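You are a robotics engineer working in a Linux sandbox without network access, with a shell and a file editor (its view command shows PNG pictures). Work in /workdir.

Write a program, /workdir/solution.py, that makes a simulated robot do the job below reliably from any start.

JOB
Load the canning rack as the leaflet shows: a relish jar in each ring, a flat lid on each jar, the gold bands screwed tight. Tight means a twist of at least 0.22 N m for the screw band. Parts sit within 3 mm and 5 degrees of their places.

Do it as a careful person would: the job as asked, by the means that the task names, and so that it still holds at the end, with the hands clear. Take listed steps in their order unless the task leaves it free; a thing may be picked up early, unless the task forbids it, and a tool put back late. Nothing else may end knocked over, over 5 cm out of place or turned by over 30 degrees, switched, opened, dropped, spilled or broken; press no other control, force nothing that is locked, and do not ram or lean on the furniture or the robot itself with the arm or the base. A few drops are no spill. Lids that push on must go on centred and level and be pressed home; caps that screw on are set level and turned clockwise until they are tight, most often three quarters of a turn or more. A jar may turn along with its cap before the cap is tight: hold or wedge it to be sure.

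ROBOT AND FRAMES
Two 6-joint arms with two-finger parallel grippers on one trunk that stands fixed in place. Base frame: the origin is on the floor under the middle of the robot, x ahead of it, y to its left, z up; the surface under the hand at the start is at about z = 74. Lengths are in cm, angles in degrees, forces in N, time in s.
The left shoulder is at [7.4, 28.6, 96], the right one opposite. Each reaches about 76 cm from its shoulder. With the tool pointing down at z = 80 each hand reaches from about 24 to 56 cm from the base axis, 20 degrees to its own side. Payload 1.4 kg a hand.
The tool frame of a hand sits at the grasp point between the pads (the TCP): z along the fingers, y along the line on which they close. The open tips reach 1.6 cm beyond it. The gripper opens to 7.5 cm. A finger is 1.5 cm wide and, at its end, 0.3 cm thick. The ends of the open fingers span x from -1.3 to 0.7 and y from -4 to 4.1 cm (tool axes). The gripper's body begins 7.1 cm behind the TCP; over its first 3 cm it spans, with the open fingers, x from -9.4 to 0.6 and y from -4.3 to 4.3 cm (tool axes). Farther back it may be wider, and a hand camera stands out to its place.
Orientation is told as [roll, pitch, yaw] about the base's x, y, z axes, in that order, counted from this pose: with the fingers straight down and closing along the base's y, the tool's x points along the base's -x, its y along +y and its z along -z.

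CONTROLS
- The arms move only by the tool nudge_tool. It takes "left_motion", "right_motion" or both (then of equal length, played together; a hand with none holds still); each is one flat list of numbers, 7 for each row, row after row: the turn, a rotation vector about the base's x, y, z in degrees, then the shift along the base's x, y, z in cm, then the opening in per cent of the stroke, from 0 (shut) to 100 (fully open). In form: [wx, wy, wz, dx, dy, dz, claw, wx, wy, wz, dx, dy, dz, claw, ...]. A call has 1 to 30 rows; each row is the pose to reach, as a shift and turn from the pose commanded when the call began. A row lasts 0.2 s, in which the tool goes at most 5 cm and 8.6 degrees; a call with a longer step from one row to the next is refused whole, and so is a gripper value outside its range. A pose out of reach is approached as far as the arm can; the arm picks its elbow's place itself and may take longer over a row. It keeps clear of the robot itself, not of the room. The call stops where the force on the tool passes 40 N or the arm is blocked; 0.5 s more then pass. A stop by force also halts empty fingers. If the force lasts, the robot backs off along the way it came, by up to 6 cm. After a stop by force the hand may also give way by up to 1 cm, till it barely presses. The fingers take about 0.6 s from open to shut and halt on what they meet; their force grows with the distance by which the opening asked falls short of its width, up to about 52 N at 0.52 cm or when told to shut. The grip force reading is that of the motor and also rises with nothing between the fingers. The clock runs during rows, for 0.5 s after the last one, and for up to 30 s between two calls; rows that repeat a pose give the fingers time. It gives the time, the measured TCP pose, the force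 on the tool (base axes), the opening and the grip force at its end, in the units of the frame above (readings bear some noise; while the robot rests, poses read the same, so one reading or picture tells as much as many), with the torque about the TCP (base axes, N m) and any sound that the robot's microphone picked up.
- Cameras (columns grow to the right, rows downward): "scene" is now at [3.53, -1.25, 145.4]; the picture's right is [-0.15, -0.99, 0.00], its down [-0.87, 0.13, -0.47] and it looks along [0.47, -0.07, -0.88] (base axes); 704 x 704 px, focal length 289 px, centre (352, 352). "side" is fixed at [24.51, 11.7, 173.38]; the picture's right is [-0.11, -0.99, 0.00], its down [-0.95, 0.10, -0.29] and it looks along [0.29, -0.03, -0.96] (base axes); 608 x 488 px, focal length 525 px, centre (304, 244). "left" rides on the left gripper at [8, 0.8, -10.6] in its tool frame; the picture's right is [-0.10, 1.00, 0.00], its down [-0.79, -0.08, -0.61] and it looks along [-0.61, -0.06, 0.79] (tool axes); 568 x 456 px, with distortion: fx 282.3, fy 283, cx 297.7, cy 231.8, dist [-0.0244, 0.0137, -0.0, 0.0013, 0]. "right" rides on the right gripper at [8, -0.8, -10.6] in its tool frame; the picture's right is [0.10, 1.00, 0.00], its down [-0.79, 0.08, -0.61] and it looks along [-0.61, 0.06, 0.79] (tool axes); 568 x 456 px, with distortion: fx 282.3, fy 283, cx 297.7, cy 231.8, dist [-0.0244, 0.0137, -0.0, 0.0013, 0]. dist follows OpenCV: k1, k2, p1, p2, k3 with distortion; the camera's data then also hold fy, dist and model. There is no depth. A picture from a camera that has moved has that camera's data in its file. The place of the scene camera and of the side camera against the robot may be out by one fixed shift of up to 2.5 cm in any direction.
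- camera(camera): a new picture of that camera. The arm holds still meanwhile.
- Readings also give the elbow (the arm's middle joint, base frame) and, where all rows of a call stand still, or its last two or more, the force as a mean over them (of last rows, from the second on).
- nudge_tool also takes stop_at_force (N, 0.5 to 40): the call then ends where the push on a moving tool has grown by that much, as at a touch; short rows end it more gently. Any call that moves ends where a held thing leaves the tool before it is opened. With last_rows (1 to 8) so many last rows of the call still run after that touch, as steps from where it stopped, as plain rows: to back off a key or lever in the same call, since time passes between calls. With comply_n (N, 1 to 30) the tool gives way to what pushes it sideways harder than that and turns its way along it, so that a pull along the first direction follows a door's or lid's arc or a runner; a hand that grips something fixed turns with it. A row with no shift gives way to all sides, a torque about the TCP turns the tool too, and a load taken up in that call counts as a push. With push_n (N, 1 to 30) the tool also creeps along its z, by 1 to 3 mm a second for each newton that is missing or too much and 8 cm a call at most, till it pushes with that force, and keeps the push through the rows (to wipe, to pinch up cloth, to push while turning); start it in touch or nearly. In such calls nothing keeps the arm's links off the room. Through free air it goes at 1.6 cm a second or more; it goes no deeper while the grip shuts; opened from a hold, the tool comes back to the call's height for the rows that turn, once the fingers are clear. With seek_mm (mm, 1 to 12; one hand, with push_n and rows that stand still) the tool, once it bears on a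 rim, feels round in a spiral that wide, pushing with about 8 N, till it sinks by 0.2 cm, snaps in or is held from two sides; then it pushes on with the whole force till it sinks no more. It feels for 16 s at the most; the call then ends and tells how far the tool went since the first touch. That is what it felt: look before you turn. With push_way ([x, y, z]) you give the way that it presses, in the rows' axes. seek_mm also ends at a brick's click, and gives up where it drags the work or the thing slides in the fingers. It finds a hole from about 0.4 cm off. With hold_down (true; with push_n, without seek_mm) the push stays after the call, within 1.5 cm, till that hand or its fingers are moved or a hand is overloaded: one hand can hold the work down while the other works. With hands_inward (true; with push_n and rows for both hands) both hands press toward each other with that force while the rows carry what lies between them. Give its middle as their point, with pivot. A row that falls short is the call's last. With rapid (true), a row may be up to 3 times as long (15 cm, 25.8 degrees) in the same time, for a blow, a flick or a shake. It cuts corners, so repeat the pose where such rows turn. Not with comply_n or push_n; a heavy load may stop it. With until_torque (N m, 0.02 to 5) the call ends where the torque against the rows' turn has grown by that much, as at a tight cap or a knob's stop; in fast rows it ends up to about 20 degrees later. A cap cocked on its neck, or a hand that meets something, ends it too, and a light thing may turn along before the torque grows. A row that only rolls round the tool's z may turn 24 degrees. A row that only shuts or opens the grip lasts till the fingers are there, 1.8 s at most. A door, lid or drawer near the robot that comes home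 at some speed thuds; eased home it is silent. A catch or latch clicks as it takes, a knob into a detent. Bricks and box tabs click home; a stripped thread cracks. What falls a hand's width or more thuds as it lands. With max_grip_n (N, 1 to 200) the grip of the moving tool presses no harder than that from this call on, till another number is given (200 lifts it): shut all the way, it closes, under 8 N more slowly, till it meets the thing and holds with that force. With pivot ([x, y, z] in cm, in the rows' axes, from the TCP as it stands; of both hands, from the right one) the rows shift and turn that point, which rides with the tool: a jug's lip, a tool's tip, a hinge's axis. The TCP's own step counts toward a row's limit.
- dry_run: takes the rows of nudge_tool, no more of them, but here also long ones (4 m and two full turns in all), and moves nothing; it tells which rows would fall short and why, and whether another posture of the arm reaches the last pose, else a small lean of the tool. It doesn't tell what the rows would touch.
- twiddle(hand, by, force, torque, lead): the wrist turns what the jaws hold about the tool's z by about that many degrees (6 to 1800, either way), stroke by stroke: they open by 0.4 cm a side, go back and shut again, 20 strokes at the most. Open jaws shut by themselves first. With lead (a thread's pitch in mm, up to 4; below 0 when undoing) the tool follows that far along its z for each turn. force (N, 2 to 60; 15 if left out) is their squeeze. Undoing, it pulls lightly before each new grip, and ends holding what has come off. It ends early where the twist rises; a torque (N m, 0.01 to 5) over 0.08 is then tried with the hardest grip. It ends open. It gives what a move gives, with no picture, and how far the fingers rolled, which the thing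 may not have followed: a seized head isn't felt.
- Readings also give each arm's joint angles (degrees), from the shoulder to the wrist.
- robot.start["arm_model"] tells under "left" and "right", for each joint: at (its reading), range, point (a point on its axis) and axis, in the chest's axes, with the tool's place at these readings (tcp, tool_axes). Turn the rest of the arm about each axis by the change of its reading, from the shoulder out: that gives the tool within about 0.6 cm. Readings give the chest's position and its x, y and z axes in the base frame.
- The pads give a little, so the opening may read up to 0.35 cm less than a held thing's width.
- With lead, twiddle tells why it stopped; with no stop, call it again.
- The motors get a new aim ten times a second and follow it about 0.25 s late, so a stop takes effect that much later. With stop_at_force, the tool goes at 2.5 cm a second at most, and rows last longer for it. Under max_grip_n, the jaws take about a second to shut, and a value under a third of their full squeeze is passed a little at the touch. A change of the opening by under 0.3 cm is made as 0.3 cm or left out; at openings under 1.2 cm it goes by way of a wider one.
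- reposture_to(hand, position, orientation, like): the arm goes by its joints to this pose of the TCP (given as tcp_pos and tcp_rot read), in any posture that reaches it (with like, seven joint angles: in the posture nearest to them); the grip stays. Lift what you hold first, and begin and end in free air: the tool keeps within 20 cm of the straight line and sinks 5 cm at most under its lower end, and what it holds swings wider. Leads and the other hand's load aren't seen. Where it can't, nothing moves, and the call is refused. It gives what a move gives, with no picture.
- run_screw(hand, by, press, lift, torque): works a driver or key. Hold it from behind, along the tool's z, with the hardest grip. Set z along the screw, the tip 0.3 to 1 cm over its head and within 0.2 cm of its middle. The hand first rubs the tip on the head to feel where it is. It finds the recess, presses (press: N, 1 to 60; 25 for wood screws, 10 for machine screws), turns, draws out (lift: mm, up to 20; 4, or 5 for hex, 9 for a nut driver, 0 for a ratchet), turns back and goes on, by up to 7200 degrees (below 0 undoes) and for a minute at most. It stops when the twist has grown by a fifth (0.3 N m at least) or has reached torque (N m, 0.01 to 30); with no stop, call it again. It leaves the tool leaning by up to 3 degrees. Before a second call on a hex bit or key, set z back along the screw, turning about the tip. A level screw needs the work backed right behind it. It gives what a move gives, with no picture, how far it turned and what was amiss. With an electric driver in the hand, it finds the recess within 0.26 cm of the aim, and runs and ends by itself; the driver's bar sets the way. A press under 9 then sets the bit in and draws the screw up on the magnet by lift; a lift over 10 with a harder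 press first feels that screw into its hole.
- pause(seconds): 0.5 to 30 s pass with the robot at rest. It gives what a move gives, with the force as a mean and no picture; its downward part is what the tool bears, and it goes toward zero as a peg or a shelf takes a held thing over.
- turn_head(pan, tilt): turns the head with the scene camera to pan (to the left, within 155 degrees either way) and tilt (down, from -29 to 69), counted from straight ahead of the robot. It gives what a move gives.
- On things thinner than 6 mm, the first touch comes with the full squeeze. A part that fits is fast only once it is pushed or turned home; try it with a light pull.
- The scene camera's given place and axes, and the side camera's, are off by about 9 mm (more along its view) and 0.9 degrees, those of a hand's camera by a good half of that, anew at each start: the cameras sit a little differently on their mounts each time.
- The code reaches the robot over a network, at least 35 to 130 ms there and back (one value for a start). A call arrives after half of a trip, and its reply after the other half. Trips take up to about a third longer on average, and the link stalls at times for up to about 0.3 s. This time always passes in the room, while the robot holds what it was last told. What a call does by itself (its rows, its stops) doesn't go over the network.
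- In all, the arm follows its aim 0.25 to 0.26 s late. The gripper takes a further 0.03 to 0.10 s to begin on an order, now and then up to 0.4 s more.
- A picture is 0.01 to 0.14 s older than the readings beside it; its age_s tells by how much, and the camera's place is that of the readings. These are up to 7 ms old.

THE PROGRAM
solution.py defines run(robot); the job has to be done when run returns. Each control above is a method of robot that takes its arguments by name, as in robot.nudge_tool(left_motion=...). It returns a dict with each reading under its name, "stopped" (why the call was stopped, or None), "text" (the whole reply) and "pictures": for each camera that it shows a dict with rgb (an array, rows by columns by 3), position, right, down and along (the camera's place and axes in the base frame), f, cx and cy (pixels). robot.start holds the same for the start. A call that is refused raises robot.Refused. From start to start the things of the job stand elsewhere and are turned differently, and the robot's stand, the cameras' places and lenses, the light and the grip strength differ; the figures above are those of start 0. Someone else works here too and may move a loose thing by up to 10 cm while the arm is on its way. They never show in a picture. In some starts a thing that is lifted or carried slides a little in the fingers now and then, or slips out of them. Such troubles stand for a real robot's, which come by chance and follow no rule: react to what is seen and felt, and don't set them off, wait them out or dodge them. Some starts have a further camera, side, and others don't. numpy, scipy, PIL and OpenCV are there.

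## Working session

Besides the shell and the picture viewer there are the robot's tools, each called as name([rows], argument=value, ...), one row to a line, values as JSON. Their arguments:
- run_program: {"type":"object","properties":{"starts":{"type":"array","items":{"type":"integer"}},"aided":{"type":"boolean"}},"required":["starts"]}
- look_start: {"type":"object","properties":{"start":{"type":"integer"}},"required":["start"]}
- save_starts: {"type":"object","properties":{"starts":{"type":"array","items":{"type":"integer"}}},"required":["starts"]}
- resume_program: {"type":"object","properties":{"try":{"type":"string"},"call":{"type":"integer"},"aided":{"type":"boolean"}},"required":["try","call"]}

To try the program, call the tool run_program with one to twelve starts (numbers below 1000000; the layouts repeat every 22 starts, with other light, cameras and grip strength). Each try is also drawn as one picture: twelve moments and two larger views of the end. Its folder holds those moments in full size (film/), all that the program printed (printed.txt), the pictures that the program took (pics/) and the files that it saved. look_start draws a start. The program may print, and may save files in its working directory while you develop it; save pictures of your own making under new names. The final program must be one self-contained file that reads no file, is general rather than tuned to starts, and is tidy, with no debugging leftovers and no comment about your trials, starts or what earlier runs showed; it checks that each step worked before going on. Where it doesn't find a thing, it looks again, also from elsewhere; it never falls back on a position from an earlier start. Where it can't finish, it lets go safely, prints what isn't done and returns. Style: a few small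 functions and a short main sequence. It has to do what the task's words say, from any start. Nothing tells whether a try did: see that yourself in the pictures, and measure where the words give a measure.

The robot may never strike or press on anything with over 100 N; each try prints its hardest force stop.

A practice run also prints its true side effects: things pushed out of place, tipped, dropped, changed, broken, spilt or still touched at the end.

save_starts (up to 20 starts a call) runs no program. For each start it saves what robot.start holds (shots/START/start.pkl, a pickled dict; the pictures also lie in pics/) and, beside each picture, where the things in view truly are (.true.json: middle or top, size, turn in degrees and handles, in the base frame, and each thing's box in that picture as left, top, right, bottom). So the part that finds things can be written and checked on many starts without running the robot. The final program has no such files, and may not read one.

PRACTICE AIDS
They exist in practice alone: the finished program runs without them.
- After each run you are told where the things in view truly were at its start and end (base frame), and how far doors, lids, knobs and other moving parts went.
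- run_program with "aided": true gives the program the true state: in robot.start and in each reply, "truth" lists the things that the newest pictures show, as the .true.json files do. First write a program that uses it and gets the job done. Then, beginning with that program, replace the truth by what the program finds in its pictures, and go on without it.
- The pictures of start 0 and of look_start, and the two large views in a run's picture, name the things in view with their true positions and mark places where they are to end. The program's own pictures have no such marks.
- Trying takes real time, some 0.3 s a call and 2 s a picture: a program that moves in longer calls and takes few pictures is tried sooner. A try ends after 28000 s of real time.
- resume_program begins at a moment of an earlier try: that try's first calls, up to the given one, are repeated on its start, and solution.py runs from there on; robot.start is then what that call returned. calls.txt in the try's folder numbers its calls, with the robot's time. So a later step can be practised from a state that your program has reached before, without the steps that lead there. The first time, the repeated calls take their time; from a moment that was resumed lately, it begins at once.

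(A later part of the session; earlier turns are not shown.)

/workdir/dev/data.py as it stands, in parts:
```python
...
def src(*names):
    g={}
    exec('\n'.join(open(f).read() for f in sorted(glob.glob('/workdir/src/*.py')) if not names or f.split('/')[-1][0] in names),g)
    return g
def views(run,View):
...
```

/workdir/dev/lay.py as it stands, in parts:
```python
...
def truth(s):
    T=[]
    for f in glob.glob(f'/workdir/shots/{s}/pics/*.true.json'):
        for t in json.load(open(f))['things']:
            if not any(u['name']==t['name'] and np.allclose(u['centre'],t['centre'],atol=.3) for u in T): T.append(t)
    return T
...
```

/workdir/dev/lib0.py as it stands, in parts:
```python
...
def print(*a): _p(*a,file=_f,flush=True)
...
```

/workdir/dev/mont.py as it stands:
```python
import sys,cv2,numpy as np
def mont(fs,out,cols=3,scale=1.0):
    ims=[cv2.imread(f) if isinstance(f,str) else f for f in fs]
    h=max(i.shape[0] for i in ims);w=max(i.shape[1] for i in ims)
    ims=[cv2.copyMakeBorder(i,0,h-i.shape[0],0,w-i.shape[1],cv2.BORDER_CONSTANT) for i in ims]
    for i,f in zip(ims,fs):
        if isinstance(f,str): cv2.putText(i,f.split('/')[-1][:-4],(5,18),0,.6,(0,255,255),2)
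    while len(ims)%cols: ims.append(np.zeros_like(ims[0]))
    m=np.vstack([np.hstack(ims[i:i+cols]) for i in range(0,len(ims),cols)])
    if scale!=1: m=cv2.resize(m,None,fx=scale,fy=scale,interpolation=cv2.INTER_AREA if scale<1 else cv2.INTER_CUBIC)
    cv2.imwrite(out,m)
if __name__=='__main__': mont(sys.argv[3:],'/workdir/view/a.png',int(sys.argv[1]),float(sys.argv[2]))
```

```bash
cd /workdir && cat dev/dbg.py dev/e12.py dev/data.py dev/t12.py dev/t9.py dev/sim.py
```

```text
import pickle, traceback, sys
np.set_printoptions(precision=2,suppress=True,linewidth=200)
_f=open('out.txt','w');LOG=[];TRUTH=[];CLOCK=[0,0]
NAMES={'jar':'relish jar','lid':'flat lid','band':'screw band','rack':'canning rack'}
def log(*a): print(f'[{CLOCK[1]} {CLOCK[0]:.0f}s]',*a,file=_f,flush=True)
class Spy:
    def __init__(s,robot): s.r=robot;s.start=robot.start;s.Refused=robot.Refused
    def __getattr__(s,n):
        def call(**k):
            r=getattr(s.r,n)(**k);CLOCK[1]+=1
            if 'time_s' in r: CLOCK[0]=r['time_s']
            if n=='camera': TRUTH[:]=r.get('truth') or []
            extra=[l for l in r['text'].split('\n') if l and not l.startswith(('left_','right_','time_s','chest','head')) and 'joints allow' not in l]
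            if n=='nudge_tool' and (r['stopped'] or extra): log('   !!',r['stopped'],*extra)
            return r
        return call
def keep(view,tag,**kw):
    d={k:v for k,v in view.__dict__.items() if k not in('marks','rgb')};d['rgb']=cv2.imencode('.png',view.rgb.astype(np.uint8))[1].tobytes()
    view.index=len(LOG);LOG.append(dict(tag=tag,view=d,truth=list(TRUTH),call=CLOCK[1],fits=[],**kw))
def dump():
    if sys.exc_info()[0]: traceback.print_exc(file=_f)
    pickle.dump(LOG,open('log.pkl','wb'))
def true_of(kind,p,T=None):
    T=[t for t in (TRUTH if T is None else T) if t['name']==NAMES[kind]]
    if not T: return None
    t=dict(min(T,key=lambda t:np.linalg.norm(np.array(t['centre'])-p)));t['foot']=np.array(t['centre'])-UP*({'jar':3.9,'lid':.15,'band':.7,'rack':1.8}[kind]);return t
def run(robot):
    robot=Spy(robot)
    try:
        arms=[Arm(robot,'left'),Arm(robot,'right')]
        for a in arms: a.move(np.array([25,40*a.side,101.]),aim(0,10),speed=20)
        v=View(robot.camera(camera='scene')['pictures']['scene']);keep(v,'scene')
        b=Bench();t=true_of('rack',UP);b.centre=t['foot']+[1,-1,0];b.yaw=t['yaw']+10
        for k in KINDS: b.loose[k]=[np.array(t['centre'])-UP*SIZE[k][1]/2 for t in TRUTH if t['name']==NAMES[k]]
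        b.seen=np.vstack([*sum(b.loose.values(),[]),b.centre+circle(12)*9]);b.map_room(np.zeros(CELLS.shape[:2],bool))
        for arm in arms:
            vs=[]
            for swing,pitch,height in ((55,15,21),(0,5,25),(0,35,17),(-55,15,21),(-65,45,15)):
                heading=arm.bearing(b.centre)+swing*arm.side;axes=aim(heading,pitch)
                camera=b.centre+spin(heading)@[-height*np.tan(np.radians(pitch+13)),0,height]
                travel(arm,b,b.nearest_free(arm,camera-axes@arm.mount,axes),axes,rest=3)
                v=arm.look();keep(v,'cal',arm=arm.name);vs.append(v);o=sight_rack(v,b.centre,b.yaw);log(arm.name,swing,pitch,arm.goal[0],o is not None)
                if o is not None: arm.sightings.append((*v.read,*o))
            travel(arm,b,np.array([25,40*arm.side,101.]),aim(0,10));arm.find_mount(vs)
        c,y,m=calibrate([a for a in arms if a.sightings],b.centre);log(c,y,m,true_of('rack',UP,LOG[0]['truth']))
        for a in arms: log(a.error,a.mount)
    finally: dump()
import sys,pickle,glob,cv2,numpy as np
sys.path.insert(0,'/workdir/dev')
from mont import mont
from lay import truth
np.set_printoptions(precision=2,suppress=True,linewidth=200)
def src(*names):
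    g={}
    exec('\n'.join(open(f).read() for f in sorted(glob.glob('/workdir/src/*.py')) if not names or f.split('/')[-1][0] in names),g)
    return g
def views(run,View):
    out=[]
    for l in pickle.load(open(f'/workdir/runs/{run}/log.pkl','rb')):
        if 'view' in l:
            v=View.__new__(View);v.__dict__.update(l['view'])
            if not isinstance(v.rgb,np.ndarray): v.rgb=cv2.imdecode(np.frombuffer(v.rgb,np.uint8),1)
            v.rgb=v.rgb.astype(np.float32);l=dict(l,view=v);out.append(l)
    return out
from data import *
globals().update(src())
acc={};ims=[]
for s in (0,3,4,7,12,20):
    L=views(f'016_start{s}',View);t=[t for t in L[0]['truth'] if t['name']=='canning rack'][0];sc=np.zeros(2)
    for l in L[1:]:
        v=l['view'];o=sight_rack(v,np.array(t['centre']),t['yaw'])
        if o is None: continue
        v.point,v.axes=o
        if np.linalg.norm(v.point)>33: continue
        w=np.log(v.rgb[...,0]+8)-np.log(v.rgb[...,2]+8)
        for sg in (1,-1):
            for x in (10.6,10.9,11.2,11.5):
                G=np.mgrid[0:1,-4.5:4.5:.04,5.5:-.5:-.04][:,0].transpose(2,1,0).astype(float);G[...,0]=x*sg
                acc.setdefault(x,[]).append(v.sample(w,G))
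        for k in range(4):
            bar=np.c_[np.full(12,11.3),np.linspace(-2,2,12),np.full(12,4.35)]@spin(90*k).T
            n=np.cross(spin(90*k)[:,1],bar-v.point);n/=np.linalg.norm(n,axis=1,keepdims=True)
            a,b,c=(v.sample(w,bar+d*n) for d in (0,.45,-.45))
            sc[k%2]+=np.nansum(np.clip(np.minimum(b,c)-a,0,1))/12
    print(s,sc)
for x,a in acc.items():
    m=np.nanmean(a,0);ims.append(cv2.resize(cv2.applyColorMap(np.clip((m-.2)*500,0,255).astype(np.uint8),cv2.COLORMAP_TURBO),None,fx=2,fy=2))
mont(ims,'/workdir/view/a.png',4)
from data import *
import time
globals().update(src())
N={'rack':'canning rack','lid':'flat lid'}
Z={'jar':74,'lid':76.2,'band':74,'rack':74.8}
def rep(tag,v,T):
    out=f'{tag}: ';w=copy.copy(v)
    for kind in N:
        C=np.mgrid[15:88:.7,-55:76:.7,0:1].reshape(3,-1).T+UP*Z[kind]
        if kind!='rack': C=C[~lf[np.round(C[:,0]).astype(int),np.round(C[:,1]+75).astype(int)]]
        P=np.array([t['centre'] for t in T if t['name']==N[kind]]).reshape(-1,3)
        out+=kind+' '
        for n in range(5 if kind!='rack' else 1):
            m=v.marks.copy();F=spot(v,kind,C,1,.1)
            if not F:break
            w.marks=m;p=F[0];sc=presence(w,kind,p[None])[0];C=C[np.linalg.norm(C-p,axis=1)>5]
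            if n==4: v.marks[:]=m
            out+=f"{sc*100:.0f}"+(' ' if len(P) and np.linalg.norm(P[:,:2]-p[:2],axis=1).min()<5 else 'x ')
        if kind=='rack': lf=leaflet_cells(v,p)
        out+='| '
    print(out)
    im=np.nan_to_num(v.sample(v.rgb,CELLS))[...,::-1].astype(np.uint8).copy();im[lf,0]=255
    ims.append(cv2.resize(im[::-1,::-1],None,fx=2,fy=2))
ims=[]
for s in (0,3,4,7,12,20):
    L=views(f'016_start{s}',View);T=L[0]['truth'];rep(s,L[0]['view'],T)
for s in (1,2,6,8,9,11,13,17,18,21,22,33):
    v=View(pickle.load(open(f'/workdir/shots/{s}/start.pkl','rb'))['pictures']['scene']);T=truth(s)+truth((s+22)%44 if s<18 else s-22 if s>21 else s);rep(s,v,T)
mont(ims,'/workdir/view/a.png',6)
from data import *
import time
globals().update(src())
NAMES={'jar':'relish jar','lid':'flat lid','band':'screw band','rack':'canning rack'}
class R: pass
def setup(s):
    r=R();r.start=pickle.load(open(f'/workdir/shots/{s}/start.pkl','rb'));arms=[Arm(r,'left'),Arm(r,'right')]
    T=truth(s)+(truth(s+22) if s<18 else []);b=Bench()
    for t in T:
        for k in KINDS:
            f=np.array(t['centre'])-UP*SIZE[k][1]/2
            if t['name']==NAMES[k] and all(np.linalg.norm(f-g)>2 for g in b.loose[k]) and t['tilt']<10: b.loose[k].append(f)
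        if t['name']=='canning rack': b.centre=np.array([*t['centre'][:2],PLATE]);b.yaw=t['yaw']
    b.board=list(b.loose['lid']);b.seen=np.vstack([*sum(b.loose.values(),[]),b.centre+circle(12)*9])
    b.map_room(np.zeros(CELLS.shape[:2],bool))
    return arms,b
def ps(p): return f'{p.arm.name[0]}{"N" if p.grip is NECK else ""} p{p.pitch} h{p.heading:.0f} c{p.cost:.1f}'
if __name__=='__main__':
  for s in map(int,sys.argv[1:]):
    arms,b=setup(s);t0=time.time();print('==',s,[len(v) for v in b.loose.values()])
    for kind in KINDS:
        out=''
        while b.loose[kind]:
            try: i,p,ring=next_move(arms,b,kind)
            except Trouble as e: out+=str(e);b.held=[KINDS.index(kind)+1]*4;b.loose[kind]=[];break
            f=b.loose[kind].pop(i)
            if ring is None:
                p.arm.goal=f,None;spot,h=free_spot(b,kind,p);b.loose[kind].append(spot);out+=f'RELAY {ps(p)} {f[:2]}->{spot[:2]} | '
            else:
                q=ways_to_seat([p.arm],b,kind,ring)[p.arm,p.grip,p.pitch];b.held[ring]+=1;out+=f'{ps(p)} -> h{q.heading:.0f} c{q.cost:.1f} | '
        b.held=[KINDS.index(kind)+1]*4
        print('  ',kind,out)
    print('   time',round(time.time()-t0))
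```

```bash
cd /workdir && ls view start0/pics shots/0 shots/0/pics && cat dev/e11.py dev/e10.py | head -200; cat dev/show.py dev/lay.py dev/t8.py
```

```text
shots/0:
pics
start.pkl

shots/0/pics:
000_left.json
000_left.png
000_left.true.json
000_right.json
000_right.png
000_right.true.json
000_scene.json
000_scene.png
000_scene.true.json
000_side.json
000_side.png
000_side.true.json

start0/pics:
000_left.json
000_left.png
000_right.json
000_right.png
000_scene.json
000_scene.png
000_side.json
000_side.png

view:
a.png
b.png
def truth_of(a,name,p,tag=''):
    r=a.robot.camera(camera=a.name);t=nearest(r,name,p)
    v=View(r['pictures'][a.name]);axes=v.axes@rot(MOUNT[a.name][1]).T;v.read=v.point-axes@MOUNT[a.name][0],axes
    keep(a.locate(v),tag,truth=r['truth'])
    j=nearest(r,'relish jar',p);k=nearest(r,'canning rack',p)
    log('   ',tag,name,t['centre'],t['yaw'],t['tilt'],'| jar',j['centre'],j['yaw'],j['tilt'],'| rack',k['centre'],k['yaw'])
    return np.array(t['centre']),np.array(j['centre'])
def jac(side,q):
    p,R=forward(side,q);P,A=forward(side,q+np.eye(6)*.01)
    return np.c_[(P-p)/100/np.radians(.01),rotvec(A@R[0].T)/.01].T
K=np.array([80,80,80,10,10,10.])
def loaded(a,p,R,F):
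    p,R=a.to_read(p,R);q,_=inverse(a.side,p,R)
    P,A=forward(a.side,q+np.degrees(jac(a.side,q).T@np.r_[0,0,-F,0,0,0]/K))
    return P[0],A[0]
def raw(a,tag):
    q0,_=inverse(a.side,*a.sent);q,_=inverse(a.side,*a.read)
    log('      dq',q-q0,'tau',jac(a.side,q).T@np.r_[a.force,a.moment],'grip',a.reply['left_grasp_force'])
    LOG.append(dict(tag=tag,sent=a.sent,reply={k:v for k,v in a.reply.items() if k not in('truth','pictures')}))

def run(robot):
    try:
        a=Arm(robot,'left');b=Arm(robot,'right')
        for x,st in zip((a,b),pickle.load(open('/workdir/runs/014_start1/st.pkl','rb'))):x.error,x.mount,x.sent,x.goal,j=st;x.claw=0
        b.move(claw=100,rest=2);b.move(b.goal[0]+[0,-2,3]);b.move(b.goal[0]+[0,-12,10]);b.move([26,-40,100],aim(0,10))
        a.move(claw=100,rest=2);a.move(a.goal[0]+UP*6)
        c,j=truth_of(a,'screw band',j+UP*82,'up');j=j-UP*3.9
        R=aim(-60,25);g=j+UP*4.6-R@[-.2,0,.5]
        a.move(g+UP*7,R);a.move(g,speed=5);a.settle();a.move(claw=0,rest=5,max_grip_n=200);state(a,'shut');truth_of(a,'screw band',j+UP*8,'shut')
        for d in circle(8):
            a.move(g+d*.45,rest=2);state(a,'round');truth_of(a,'screw band',j+UP*8,'round')
        for k in range(1,5):
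            a.move(g+np.array([-2.2,-.5,0])*k,speed=3,rest=1);state(a,'pull');truth_of(a,'screw band',j+UP*8,'pull')
        a.move(a.goal[0]+[.5,.1,0],rest=2);state(a,'back');truth_of(a,'screw band',j+UP*8,'back')
        a.move(claw=100,rest=2);a.move(a.goal[0]+UP*10);truth_of(a,'screw band',j+UP*8,'end')
    finally: dump()
def truth_of(a,name,p,tag=''):
    r=a.robot.camera(camera=a.name);t=nearest(r,name,p)
    v=View(r['pictures'][a.name]);axes=v.axes@rot(MOUNT[a.name][1]).T;v.read=v.point-axes@MOUNT[a.name][0],axes
    keep(a.locate(v),tag,truth=r['truth'])
    j=nearest(r,'relish jar',p);k=nearest(r,'canning rack',p)
    log('   ',tag,name,t['centre'],t['yaw'],t['tilt'],'| jar',j['centre'],j['yaw'],j['tilt'],'| rack',k['centre'],k['yaw'])
    return np.array(t['centre']),np.array(j['centre'])
def jac(side,q):
    p,R=forward(side,q);P,A=forward(side,q+np.eye(6)*.01)
    return np.c_[(P-p)/100/np.radians(.01),rotvec(A@R[0].T)/.01].T
K=np.array([80,80,80,10,10,10.])
def loaded(a,p,R,F):
    p,R=a.to_read(p,R);q,_=inverse(a.side,p,R)
    P,A=forward(a.side,q+np.degrees(jac(a.side,q).T@np.r_[0,0,-F,0,0,0]/K))
    return P[0],A[0]
def raw(a,tag):
    q0,_=inverse(a.side,*a.sent);q,_=inverse(a.side,*a.read)
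    log('      dq',q-q0,'tau',jac(a.side,q).T@np.r_[a.force,a.moment],'grip',a.reply['left_grasp_force'])
    LOG.append(dict(tag=tag,sent=a.sent,reply={k:v for k,v in a.reply.items() if k not in('truth','pictures')}))

def run(robot):
    try:
        a=Arm(robot,'left');a.error,a.mount,a.sent,a.goal,j=pickle.load(open('/workdir/runs/011_start1/st.pkl','rb'));a.claw=0
        b=Arm(robot,'right')
        a.move(claw=100,rest=2);a.move(a.goal[0]+UP*10)
        c=np.array([38.5,12.9,PLATE]);yaw=-2
        def cal(arm):
            az=az_of(arm,c);obs=[];vs=[];r=np.hypot(c[1]-30*arm.side,c[0]-6)
            for dh,pitch,back,z in((0,10,5,95),(50,20,5,91),(-50,20,5,91),(-55*arm.side,50,3,94),(0,35,5,91)):
                p=c-spin(az+dh)@[back,0,0]-spin(az)@[max(0,r-46),0,0];p[2]=z
                arm.move(p,aim(az+dh,pitch),speed=18,rest=2);v=arm.look();vs.append(v);keep(v,'cal')
                o=sight_rack(v,c,yaw);log('seen',o is not None)
                if o is not None:obs.append((v,o))
            for k in range(2):
                arm.find_mount([arm.locate(v) for v in vs]);calibrate_fixed(arm,obs,c,yaw)
        cal(a);a.move([33,28,95],aim(-90,50));cal(b)
        j=np.array([33.45,8.1,0])
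        Rb=aim(90,58);gb=j+[0,-.2,78.9]-Rb@[0,0,1.2]
        b.move(gb+[0,-6,10],Rb,claw=92);b.move(gb+[0,-3,1.5],rest=1);b.settle();truth_of(b,'screw band',j,'b near');b.move(gb,speed=4);b.settle();state(b,'at');truth_of(b,'screw band',j,'b at')
        b.move(claw=0,rest=5,max_grip_n=30);state(b,'shut');truth_of(b,'screw band',j,'b shut')
        Ra=aim(-82,50);ga=j+UP*82.3-Ra@[0,0,1.2]
        a.move(ga+[0,4,4],Ra,claw=92);a.settle();truth_of(a,'screw band',j,'a near');a.move(ga,speed=4);a.settle();state(a,'at');truth_of(a,'screw band',j,'a at')
        keep(View(robot.camera(camera='scene')['pictures']['scene']),'scene');keep(View(robot.camera(camera='side')['pictures']['side']),'side')
        a.move(claw=0,rest=5,max_grip_n=200);state(a,'shut');truth_of(a,'screw band',j,'a shut')
        for k in range(8):
            g,G=a.goal;Z=spin(-3)
            a.move(j+Z@(g-j),Z@G,rest=4);state(a,'turn');b.take(a.reply);state(b,'hold');truth_of(a,'screw band',j,'turn')
        pickle.dump([(x.error,x.mount,x.sent,x.goal,j) for x in (a,b)],open('st.pkl','wb'))
    finally: dump()
def az_of(a,p): return np.degrees(np.arctan2(p[1]-30*a.side,p[0]-6))
import sys,pickle,cv2,numpy as np
sys.path.insert(0,'/workdir/dev');from mont import mont
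def show(run,idx,cols=4,crop=(170,60,450,330),k=1.4):
    L=[l for l in pickle.load(open(f'/workdir/runs/{run}/log.pkl','rb')) if 'view' in l]
    ims=[]
    for i in idx:
        l=L[i];im=l['view']['rgb'][...,::-1]
        if crop: im=im[crop[1]:crop[3],crop[0]:crop[2]]
        im=cv2.resize(im,None,fx=k,fy=k,interpolation=cv2.INTER_CUBIC if k>1 else cv2.INTER_AREA);cv2.putText(im,f"{i} {l['tag']}",(5,18),0,.6,(0,255,255),2);ims.append(im)
    mont(ims,'/workdir/view/a.png',cols)
if __name__=='__main__':
    if len(sys.argv)==2: print([(i,l['tag']) for i,l in enumerate(l for l in pickle.load(open(f'/workdir/runs/{sys.argv[1]}/log.pkl','rb')) if 'view' in l)])
    elif sys.argv[2]=='full': show(sys.argv[1],[int(x) for x in sys.argv[3:]],3,None,.9)
    else: show(sys.argv[1],[int(x) for x in sys.argv[2:]])
import pickle, json, glob, numpy as np
def truth(s):
    T=[]
    for f in glob.glob(f'/workdir/shots/{s}/pics/*.true.json'):
        for t in json.load(open(f))['things']:
            if not any(u['name']==t['name'] and np.allclose(u['centre'],t['centre'],atol=.3) for u in T): T.append(t)
    return T
if __name__=='__main__':
  for s in range(24):
    st=pickle.load(open(f'/workdir/shots/{s}/start.pkl','rb'))
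    T=truth(s)
    print('==',s,list(st['pictures']),st['left_tcp_pos'],st['right_tcp_pos'],st['head pan, tilt'], st['pictures']['scene']['position'])
    for n in sorted(set(t['name'] for t in T)):
        L=[t for t in T if t['name']==n]
        print('  ',n,L[0].get('size'),[t['centre'] for t in L],L[0].get('yaw'))
from data import *
import time
globals().update(src('a','b'))
L=views('008_start1',View)
N={'jar':'relish jar','lid':'flat lid','band':'screw band'}
def draw(v,kind,b,half=80,k=2.4,txt=''):
    u=v.project(b+UP*(4 if kind=='jar' else .5)).astype(int);im=cv2.copyMakeBorder(v.rgb[...,::-1],half,half,half,half,0)[u[1]:u[1]+2*half,u[0]:u[0]+2*half]
    im=cv2.resize(np.clip(im*1.1,0,255).astype(np.uint8),None,fx=k,fy=k,interpolation=cv2.INTER_CUBIC)
    step=np.linspace(-1,1,20);t=v.point-b
    for part,r,h,w in OUTLINES[kind]:
        a={"near": 1.35 * step, "far": np.pi + 1.6 * step, "sides": 1.4 * np.sign(step)}[part]+np.arctan2(t[1],t[0])
        P=b+np.c_[np.cos(a)*r,np.sin(a)*r,np.interp(abs(step),[0,1],np.broadcast_to(h,2))]
        for p in (v.project(P)-u+half+.5)*k: cv2.circle(im,tuple(p.astype(int)),1,(255,255,0),-1)
    cv2.putText(im,txt,(3,14),0,.5,(0,255,255),1)
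    return im
if __name__=='__main__':
  ims=[]
  for kind,idx in (('jar',(0,1,2,4,5,6,10,16)),('lid',(11,12,15,16,21,27)),('band',(22,23,25,26,27,30))):
    for i in idx:
        l=L[i];v=l['view'];t=min([t for t in l['truth'] if t['name']==N[kind]],key=lambda t:np.linalg.norm(t['centre']-v.tool[0]))
        b=t['centre']-UP*t['size'][2]/2;t0=time.time()
        p,s=fit(v,kind,b+[.4,-.3,0],2)
        print(kind,i,(p-b),round(s,2),'in tool',(p-v.tool[0])@v.tool[1],round(time.time()-t0,2));ims.append(draw(v,kind,p,txt=f'{i} {s:.2f}'))
  mont(ims,'/workdir/view/a.png',5)
```

View /workdir/start0/pics/000_scene.png

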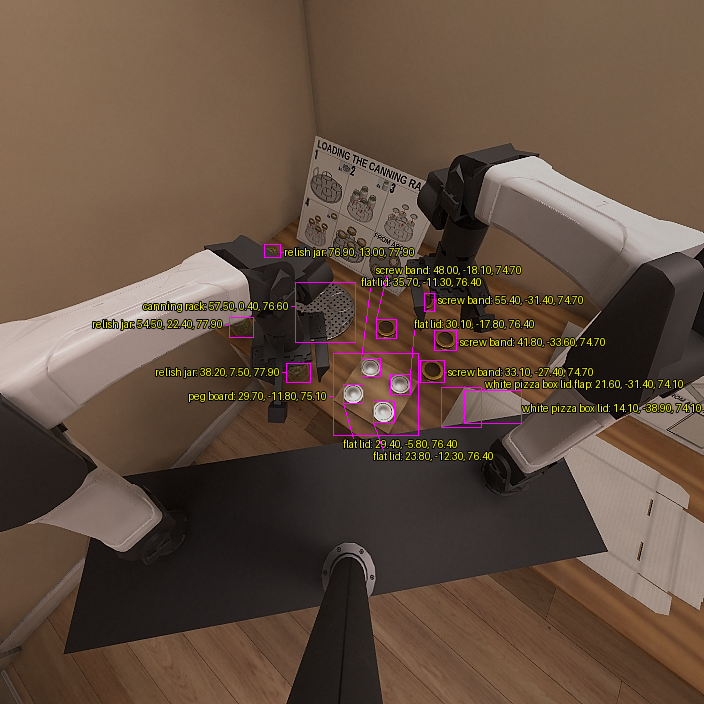

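```bash
cd /workdir/dev && cat > t13.py <<'E'
from data import *
for s in range(22):
    T=truth(s)+(truth(s+22) if s<18 else [])
    r=[t for t in T if t['name']=='canning rack'][0]
    def u(n):
        o=[]
        for t in T:
            if t['name']==n and all(np.linalg.norm(np.array(t['centre'])-p)>2 for p in o): o.append(np.array(t['centre']))
        return ' '.join(f'{p[0]:.0f},{p[1]:.0f}' for p in o)
    print(s,f"rack {r['centre'][0]:.0f},{r['centre'][1]:.0f} y{r['yaw']:.0f} | J",u('relish jar'),'| B',u('screw band'),'| P',u('peg board'))
E
python3 t13.py; cat ../runs/014_start1/out.txt | cut -c1-220 | tail -32
```

```text
0 rack 58,0 y-138 | J 54,22 66,26 38,8 77,13 | B 48,-18 33,-27 55,-31 42,-34 | P 30,-12
1 rack 39,12 y-88 | J 42,43 55,44 33,30 54,32 | B 43,-9 47,-17 55,-7 64,-14 | P 29,-15
2 rack 49,3 y-89 | J 29,3 44,22 45,36 55,20 | B 48,-14 63,-30 59,-18 48,-24 | P 34,-19
3 rack 32,41 y-90 | J 29,60 50,57 22,42 53,70 | B 39,21 39,10 50,36 50,8 | P 24,18
4 rack 38,10 y-90 | J 32,40 36,31 50,33 56,20 | B 42,-8 55,4 52,-6 66,-23 | P 27,-14
5 rack 55,-2 y-142 | J 44,12 66,17 68,29 76,12 | B 38,-42 34,3 59,-36 48,-25 | P 26,-13
6 rack 48,-2 y-121 | J 60,25 69,-8 61,13 75,9 | B 43,-26 28,-31 61,-16 43,-46 | P 24,-16
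7 rack 38,35 y-90 | J 29,69 50,54 48,66 22,44 | B 55,33 45,2 59,2 43,13 | P 29,12
8 rack 50,5 y-136 | J 55,27 41,18 65,22 76,25 | B 38,-23 59,-10 34,-34 47,-16 | P 27,-6
9 rack 43,4 y-87 | J 32,33 42,38 57,26 53,36 | B 60,9 55,-18 64,-20 67,-31 | P 35,-20
10 rack 54,4 y-144 | J 60,31 69,27 76,14 80,24 | B 37,15 40,-15 50,-20 33,-21 | P 28,-6
11 rack 50,-0 y-129 | J 58,22 66,30 74,4 69,18 | B 47,-26 40,-21 52,-41 36,-39 | P 26,-16
12 rack 44,5 y58 | J 62,35 54,31 59,21 80,13 | B 39,-17 31,-28 52,-22 56,-33 | P 26,-10
13 rack 37,8 y-3 | J 34,42 35,27 44,26 54,30 | B 47,-11 57,-4 63,-19 49,-21 | P 29,-16
14 rack 53,6 y-90 | J 32,10 37,34 51,36 54,24 | B 48,-11 35,-4 59,-30 49,-23 | P 34,-21
15 rack 44,-6 y135 | J 49,15 63,9 71,-5 74,16 | B 40,-30 35,-38 51,-27 47,-39 | P 28,-22
16 rack 56,-2 y-59 | J 64,20 77,8 79,19 57,28 | B 38,-39 36,-26 51,-26 44,-19 | P 29,-10
17 rack 48,1 y-135 | J 50,24 60,28 72,4 62,15 | B 35,-21 51,-20 44,-28 34,-32 | P 25,-10
18 rack 50,17 y-87 | J 31,26 39,37 28,14 62,36 | B 59,-4 30,2 63,-22 54,-24 | P 
19 rack 48,-5 y-136 | J 72,15 62,22 64,4 50,16 | B 40,10 48,-44 41,-26 39,-39 | P 26,-18
20 rack 56,8 y-135 | J 45,20 75,16 67,28 54,30 | B 69,-3 44,-34 53,-15 40,-18 | P 32,-4
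21 rack 31,18 y-9 | J 27,49 49,53 50,42 38,54 | B 50,10 47,-2 46,-11 66,-3 | P 28,-5
shut t=359.6 r p[33.5   6.86 79.64] e[ 0.05 -0.02  0.11] r[ 0.2 -0.  -0.2] f[ 0.3 -1.1  1.1] m[-0.02  0.02 -0.05] w5.86 
    b shut screw band [54.9, -6.8, 74.7] 86.0 0 | jar [33.6, 8.1, 78.7] 135.0 0 | rack [38.5, 12.9, 76.6] -92.0
    a near screw band [54.9, -6.8, 74.7] 86.0 0 | jar [33.6, 8.1, 78.7] 135.0 0 | rack [38.5, 12.9, 76.6] -92.0
at t=373.1 l p[33.16  9.21 82.86] e[-0.16  0.2  -0.21] r[0.1 0.7 0. ] f[-1.2  7.   6.2] m[-0.02  0.16 -0.21] w6.91 
    a at screw band [54.9, -6.8, 74.7] 86.0 0 | jar [33.6, 8.0, 78.7] 135.0 0 | rack [38.5, 12.9, 76.6] -92.0
shut t=375.4 l p[33.25  9.31 82.79] e[-0.07  0.3  -0.28] r[0.6 0.4 0.4] f[ 1.7  1.2 -0.4] m[-0.1   0.17 -0.07] w5.7 
    a shut screw band [54.9, -6.8, 74.7] 86.0 0 | jar [33.5, 8.0, 78.7] 136.0 0 | rack [38.5, 12.8, 76.6] -92.0
turn t=377.2 l p[33.33  9.34 82.82] e[-0.04  0.32 -0.25] r[1.2 0.5 2.3] f[-1.3  0.  -0.3] m[-0.05  0.21  0.21] w5.7 
hold t=377.2 r p[33.43  6.85 79.63] e[-0.02 -0.03  0.09] r[0.3 0.2 0.2] f[-0.3 -0.8  0.2] m[-0.01 -0.2  -0.1 ] w5.86 
    turn screw band [54.9, -6.8, 74.7] 86.0 0 | jar [33.5, 8.0, 78.7] 135.0 0 | rack [38.5, 12.8, 76.6] -92.0
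turn t=379.1 l p[33.52  9.38 82.84] e[ 0.1   0.36 -0.23] r[1.3 0.5 2.7] f[-0.6 -2.1 -0.9] m[0.01 0.2  0.38] w5.7 
hold t=379.1 r p[33.53  6.89 79.66] e[0.08 0.01 0.13] r[ 0.2  0.1 -0.3] f[-1.6 -1.   0.6] m[-0.02 -0.2  -0.27] w5.86 
    turn screw band [54.9, -6.8, 74.7] 86.0 0 | jar [33.7, 8.1, 78.7] 135.0 0 | rack [38.5, 12.8, 76.6] -92.0
turn t=380.9 l p[33.62  9.44 82.86] e[ 0.16  0.42 -0.21] r[1.8 0.8 3. ] f[-0.4 -2.1 -1.6] m[0.02 0.19 0.62] w5.7 
hold t=380.9 r p[33.62  6.93 79.7 ] e[0.17 0.05 0.16] r[ 0.2  0.4 -1.2] f[-2.6  1.1  0.4] m[ 0.07 -0.17 -0.48] w5.86 
    turn screw band [54.9, -6.8, 74.7] 86.0 0 | jar [33.7, 8.1, 78.7] 134.0 0 | rack [38.5, 12.8, 76.6] -92.0
turn t=382.6 l p[33.76  9.48 82.9 ] e[ 0.25  0.47 -0.17] r[1.8 0.8 3.7] f[-1.9 -1.3  0.1] m[0.07 0.16 0.77] w5.7 
hold t=382.6 r p[33.68  6.93 79.7 ] e[0.23 0.05 0.16] r[ 0.1  0.7 -1.6] f[-2.3  1.3  0.5] m[ 0.03 -0.22 -0.59] w5.86 
    turn screw band [54.9, -6.8, 74.7] 86.0 0 | jar [33.8, 8.2, 78.7] 133.0 1 | rack [38.5, 12.8, 76.6] -92.0
turn t=384.4 l p[33.84  9.46 82.89] e[ 0.28  0.45 -0.18] r[1.9 0.5 3.2] f[ 0.  -1.7 -0.4] m[0.1  0.12 0.65] w5.7 
hold t=384.4 r p[33.69  6.93 79.69] e[0.24 0.04 0.15] r[ 0.   0.7 -1.8] f[-1.6 -0.4 -0.2] m[ 0.03 -0.16 -0.59] w5.82 
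    turn screw band [54.9, -6.8, 74.7] 86.0 0 | jar [33.8, 8.2, 78.7] 130.0 0 | rack [38.5, 12.8, 76.6] -92.0
turn t=386.2 l p[33.88  9.41 82.88] e[ 0.27  0.41 -0.19] r[2.  0.1 2.6] f[-1.  -1.1 -0.4] m[0.09 0.1  0.49] w5.7 
hold t=386.2 r p[33.69  6.95 79.67] e[0.24 0.07 0.13] r[-0.   0.4 -1.5] f[-1.8 -0.1  0. ] m[-0.01 -0.15 -0.39] w5.79 
    turn screw band [54.9, -6.8, 74.7] 86.0 0 | jar [33.8, 8.1, 78.7] 126.0 0 | rack [38.5, 12.8, 76.6] -92.0
turn t=388.0 l p[33.97  9.48 82.9 ] e[ 0.31  0.48 -0.18] r[2.  0.1 2.7] f[-1.1 -1.3 -0.4] m[0.11 0.17 0.65] w5.7 
hold t=388.0 r p[33.69  6.95 79.67] e[0.24 0.07 0.13] r[-0.   0.4 -1.5] f[-1.8 -0.2 -0.1] m[-0.01 -0.19 -0.52] w5.76 
    turn screw band [54.9, -6.8, 74.7] 86.0 0 | jar [33.8, 8.2, 78.7] 123.0 0 | rack [38.5, 12.8, 76.6] -92.0
turn t=389.8 l p[34.05  9.54 82.91] e[ 0.35  0.56 -0.16] r[2.2 0.7 3.3] f[-1.5 -0.7 -0.5] m[0.11 0.09 0.85] w5.7 
hold t=389.8 r p[33.72  6.94 79.69] e[0.27 0.05 0.15] r[-0.   1.  -2.1] f[-3.1  1.2  1.4] m[ 0.05 -0.23 -0.75] w5.76 
    turn screw band [54.9, -6.8, 74.7] 86.0 0 | jar [33.8, 8.3, 78.7] 121.0 1 | rack [38.5, 12.8, 76.6] -92.0
NoneType: None
```

```bash
cd /workdir/dev && cat > t14.py <<'E'
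from data import *
globals().update(src())
L=views('016_start4',View)
im=L[0]['view'].rgb[...,::-1].astype(np.uint8)
cv2.imwrite('/workdir/view/a.png',cv2.resize(im[110:470,130:570],None,fx=2.4,fy=2.4,interpolation=cv2.INTER_CUBIC))
E
python3 t14.py; cat ../runs/016_start7/out.txt; cat ../runs/016_start7/printed.txt | head -30; cat mont.py
```

```text
[5 9s] left 55 15 [39.88 33.03 87.55] True
[7 12s] left 0 5 [40.37 33.31 89.86] True
[9 15s] left 0 35 [33.44 32.48 87.64] True
[11 18s] left -55 15 [38.46 33.98 87.55] True
[13 21s] left -65 45 [33.14 42.76 87.9 ] True
[16 29s] right 55 15 [29.73 13.7  87.55] True
[18 32s] right 0 5 [25.66  9.56 89.86] False
[20 35s] right 0 35 [34.42 22.87 87.64] True
[22 39s] right -55 15 [30.11 13.54 87.55] True
[24 41s] right -65 45 [34.93 14.44 87.9 ] True
[25 46s] [40.76 34.2  74.8 ] -92.01568014620277 [0.54 0.7  0.68 0.98 0.83 1.21 1.15 1.69 0.97] {'name': 'canning rack', 'centre': [38.5, 35.0, 76.6], 'size': [23.0, 21.9, 5.3], 'yaw': -90.0, 'tilt': 0, 'foot_top_z': [74.0, 79.3], 'foot': array([38.5, 35. , 74.8])}
[25 46s] [-0.38 -0.3  -0.25 -4.78 -3.65 -1.49  0.96 -1.3   2.28 -0.19 -0.25 -0.22  0.26 -0.11 -0.28  0.07  0.14] [  8.03   0.63 -10.69]
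[25 46s] [-1.11  0.34 -0.26 -0.59  0.06  0.25  0.03  0.57  0.66 -0.6  -0.94  0.22 -0.26 -0.06  0.19  0.03  0.08] [  8.8   -1.05 -11.58]
import sys,cv2,numpy as np
def mont(fs,out,cols=3,scale=1.0):
    ims=[cv2.imread(f) if isinstance(f,str) else f for f in fs]
    h=max(i.shape[0] for i in ims);w=max(i.shape[1] for i in ims)
    ims=[cv2.copyMakeBorder(i,0,h-i.shape[0],0,w-i.shape[1],cv2.BORDER_CONSTANT) for i in ims]
    for i,f in zip(ims,fs):
        if isinstance(f,str): cv2.putText(i,f.split('/')[-1][:-4],(5,18),0,.6,(0,255,255),2)
    while len(ims)%cols: ims.append(np.zeros_like(ims[0]))
    m=np.vstack([np.hstack(ims[i:i+cols]) for i in range(0,len(ims),cols)])
    if scale!=1: m=cv2.resize(m,None,fx=scale,fy=scale,interpolation=cv2.INTER_AREA if scale<1 else cv2.INTER_CUBIC)
    cv2.imwrite(out,m)
if __name__=='__main__': mont(sys.argv[3:],'/workdir/view/a.png',int(sys.argv[1]),float(sys.argv[2]))
```

View /workdir/view/a.png

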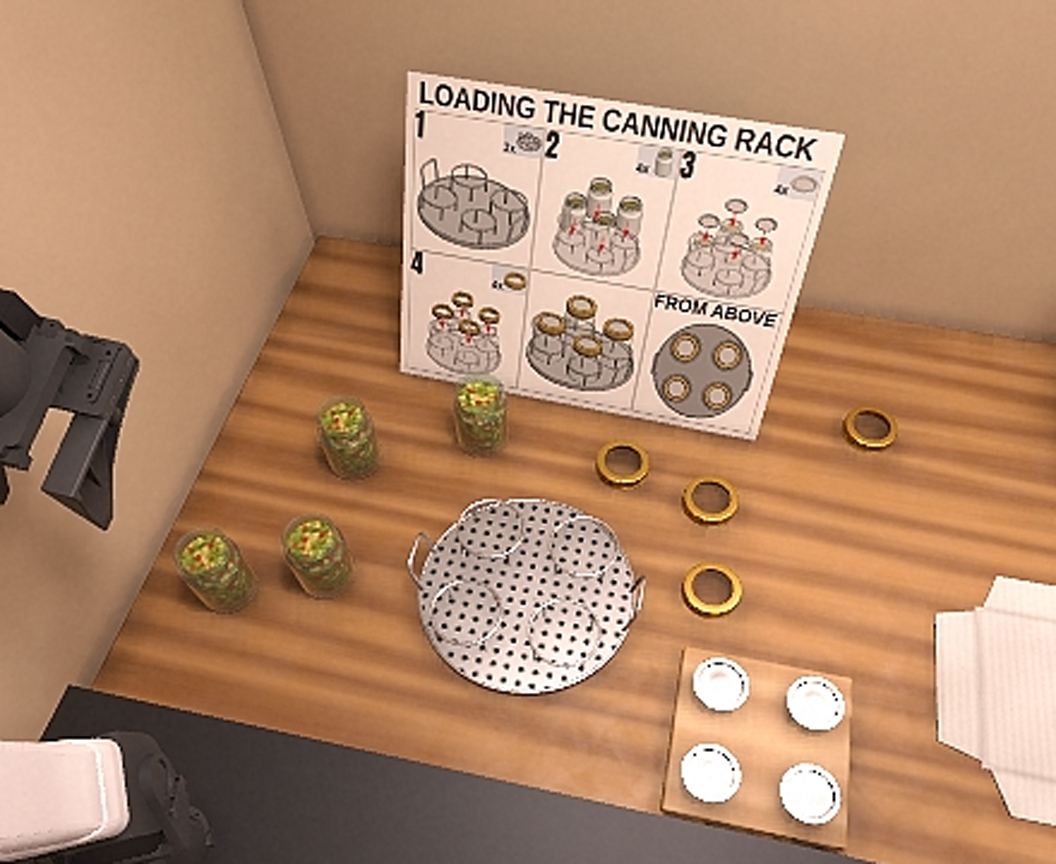

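```bash
cd /workdir/dev && python3 show.py 008_start1 && python3 show.py 008_start1 full 6 7 8 16 17 18 27 28 29; cat e4.py | head -120
```

```text
[(0, 'hover'), (1, 'hover2'), (2, 'at'), (3, 'shut'), (4, 'lift'), (5, 'over2'), (6, 'over'), (7, 'over'), (8, 'down'), (9, 'open'), (10, 'up'), (11, 'hover'), (12, 'hover2'), (13, 'at'), (14, 'shut'), (15, 'lift'), (16, 'over2'), (17, 'over'), (18, 'over'), (19, 'down'), (20, 'open'), (21, 'up'), (22, 'hover'), (23, 'hover2'), (24, 'at'), (25, 'shut'), (26, 'lift'), (27, 'over2'), (28, 'over'), (29, 'over'), (30, 'down'), (31, 'turn'), (32, 'turn'), (33, 'turn'), (34, 'turn'), (35, 'turn'), (36, 'turn')]
def run(robot):
    try:
        A={h:Arm(robot,h) for h in('left','right')}
        a=A['right'];A['left'].go([26,36,98],ori(0))
        u=np.array([np.cos(.9),np.sin(.9),0]);b=np.array([6,-30,90])
        R=ori(110,5)
        rs=[r for r in np.arange(44,60,.02) if ik('right',b+u*r,R) is not None]
        q3=np.array([ik('right',b+u*r,R)[2] for r in rs])
        for t in(70,50,40,34,28,24,20,20,24,28,34,40,50):
            r=rs[np.argmin(abs(q3-t))]
            a.go(b+u*r,R,hold=2);snap(robot,'right')
        r=rs[np.argmin(abs(q3-22))]
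        a.go(b+u*44,R,hold=0)
        a.go(b+u*r,R,hold=2);snap(robot,'right')
        a.go(hold=10);snap(robot,'right')
    finally: dump()
```

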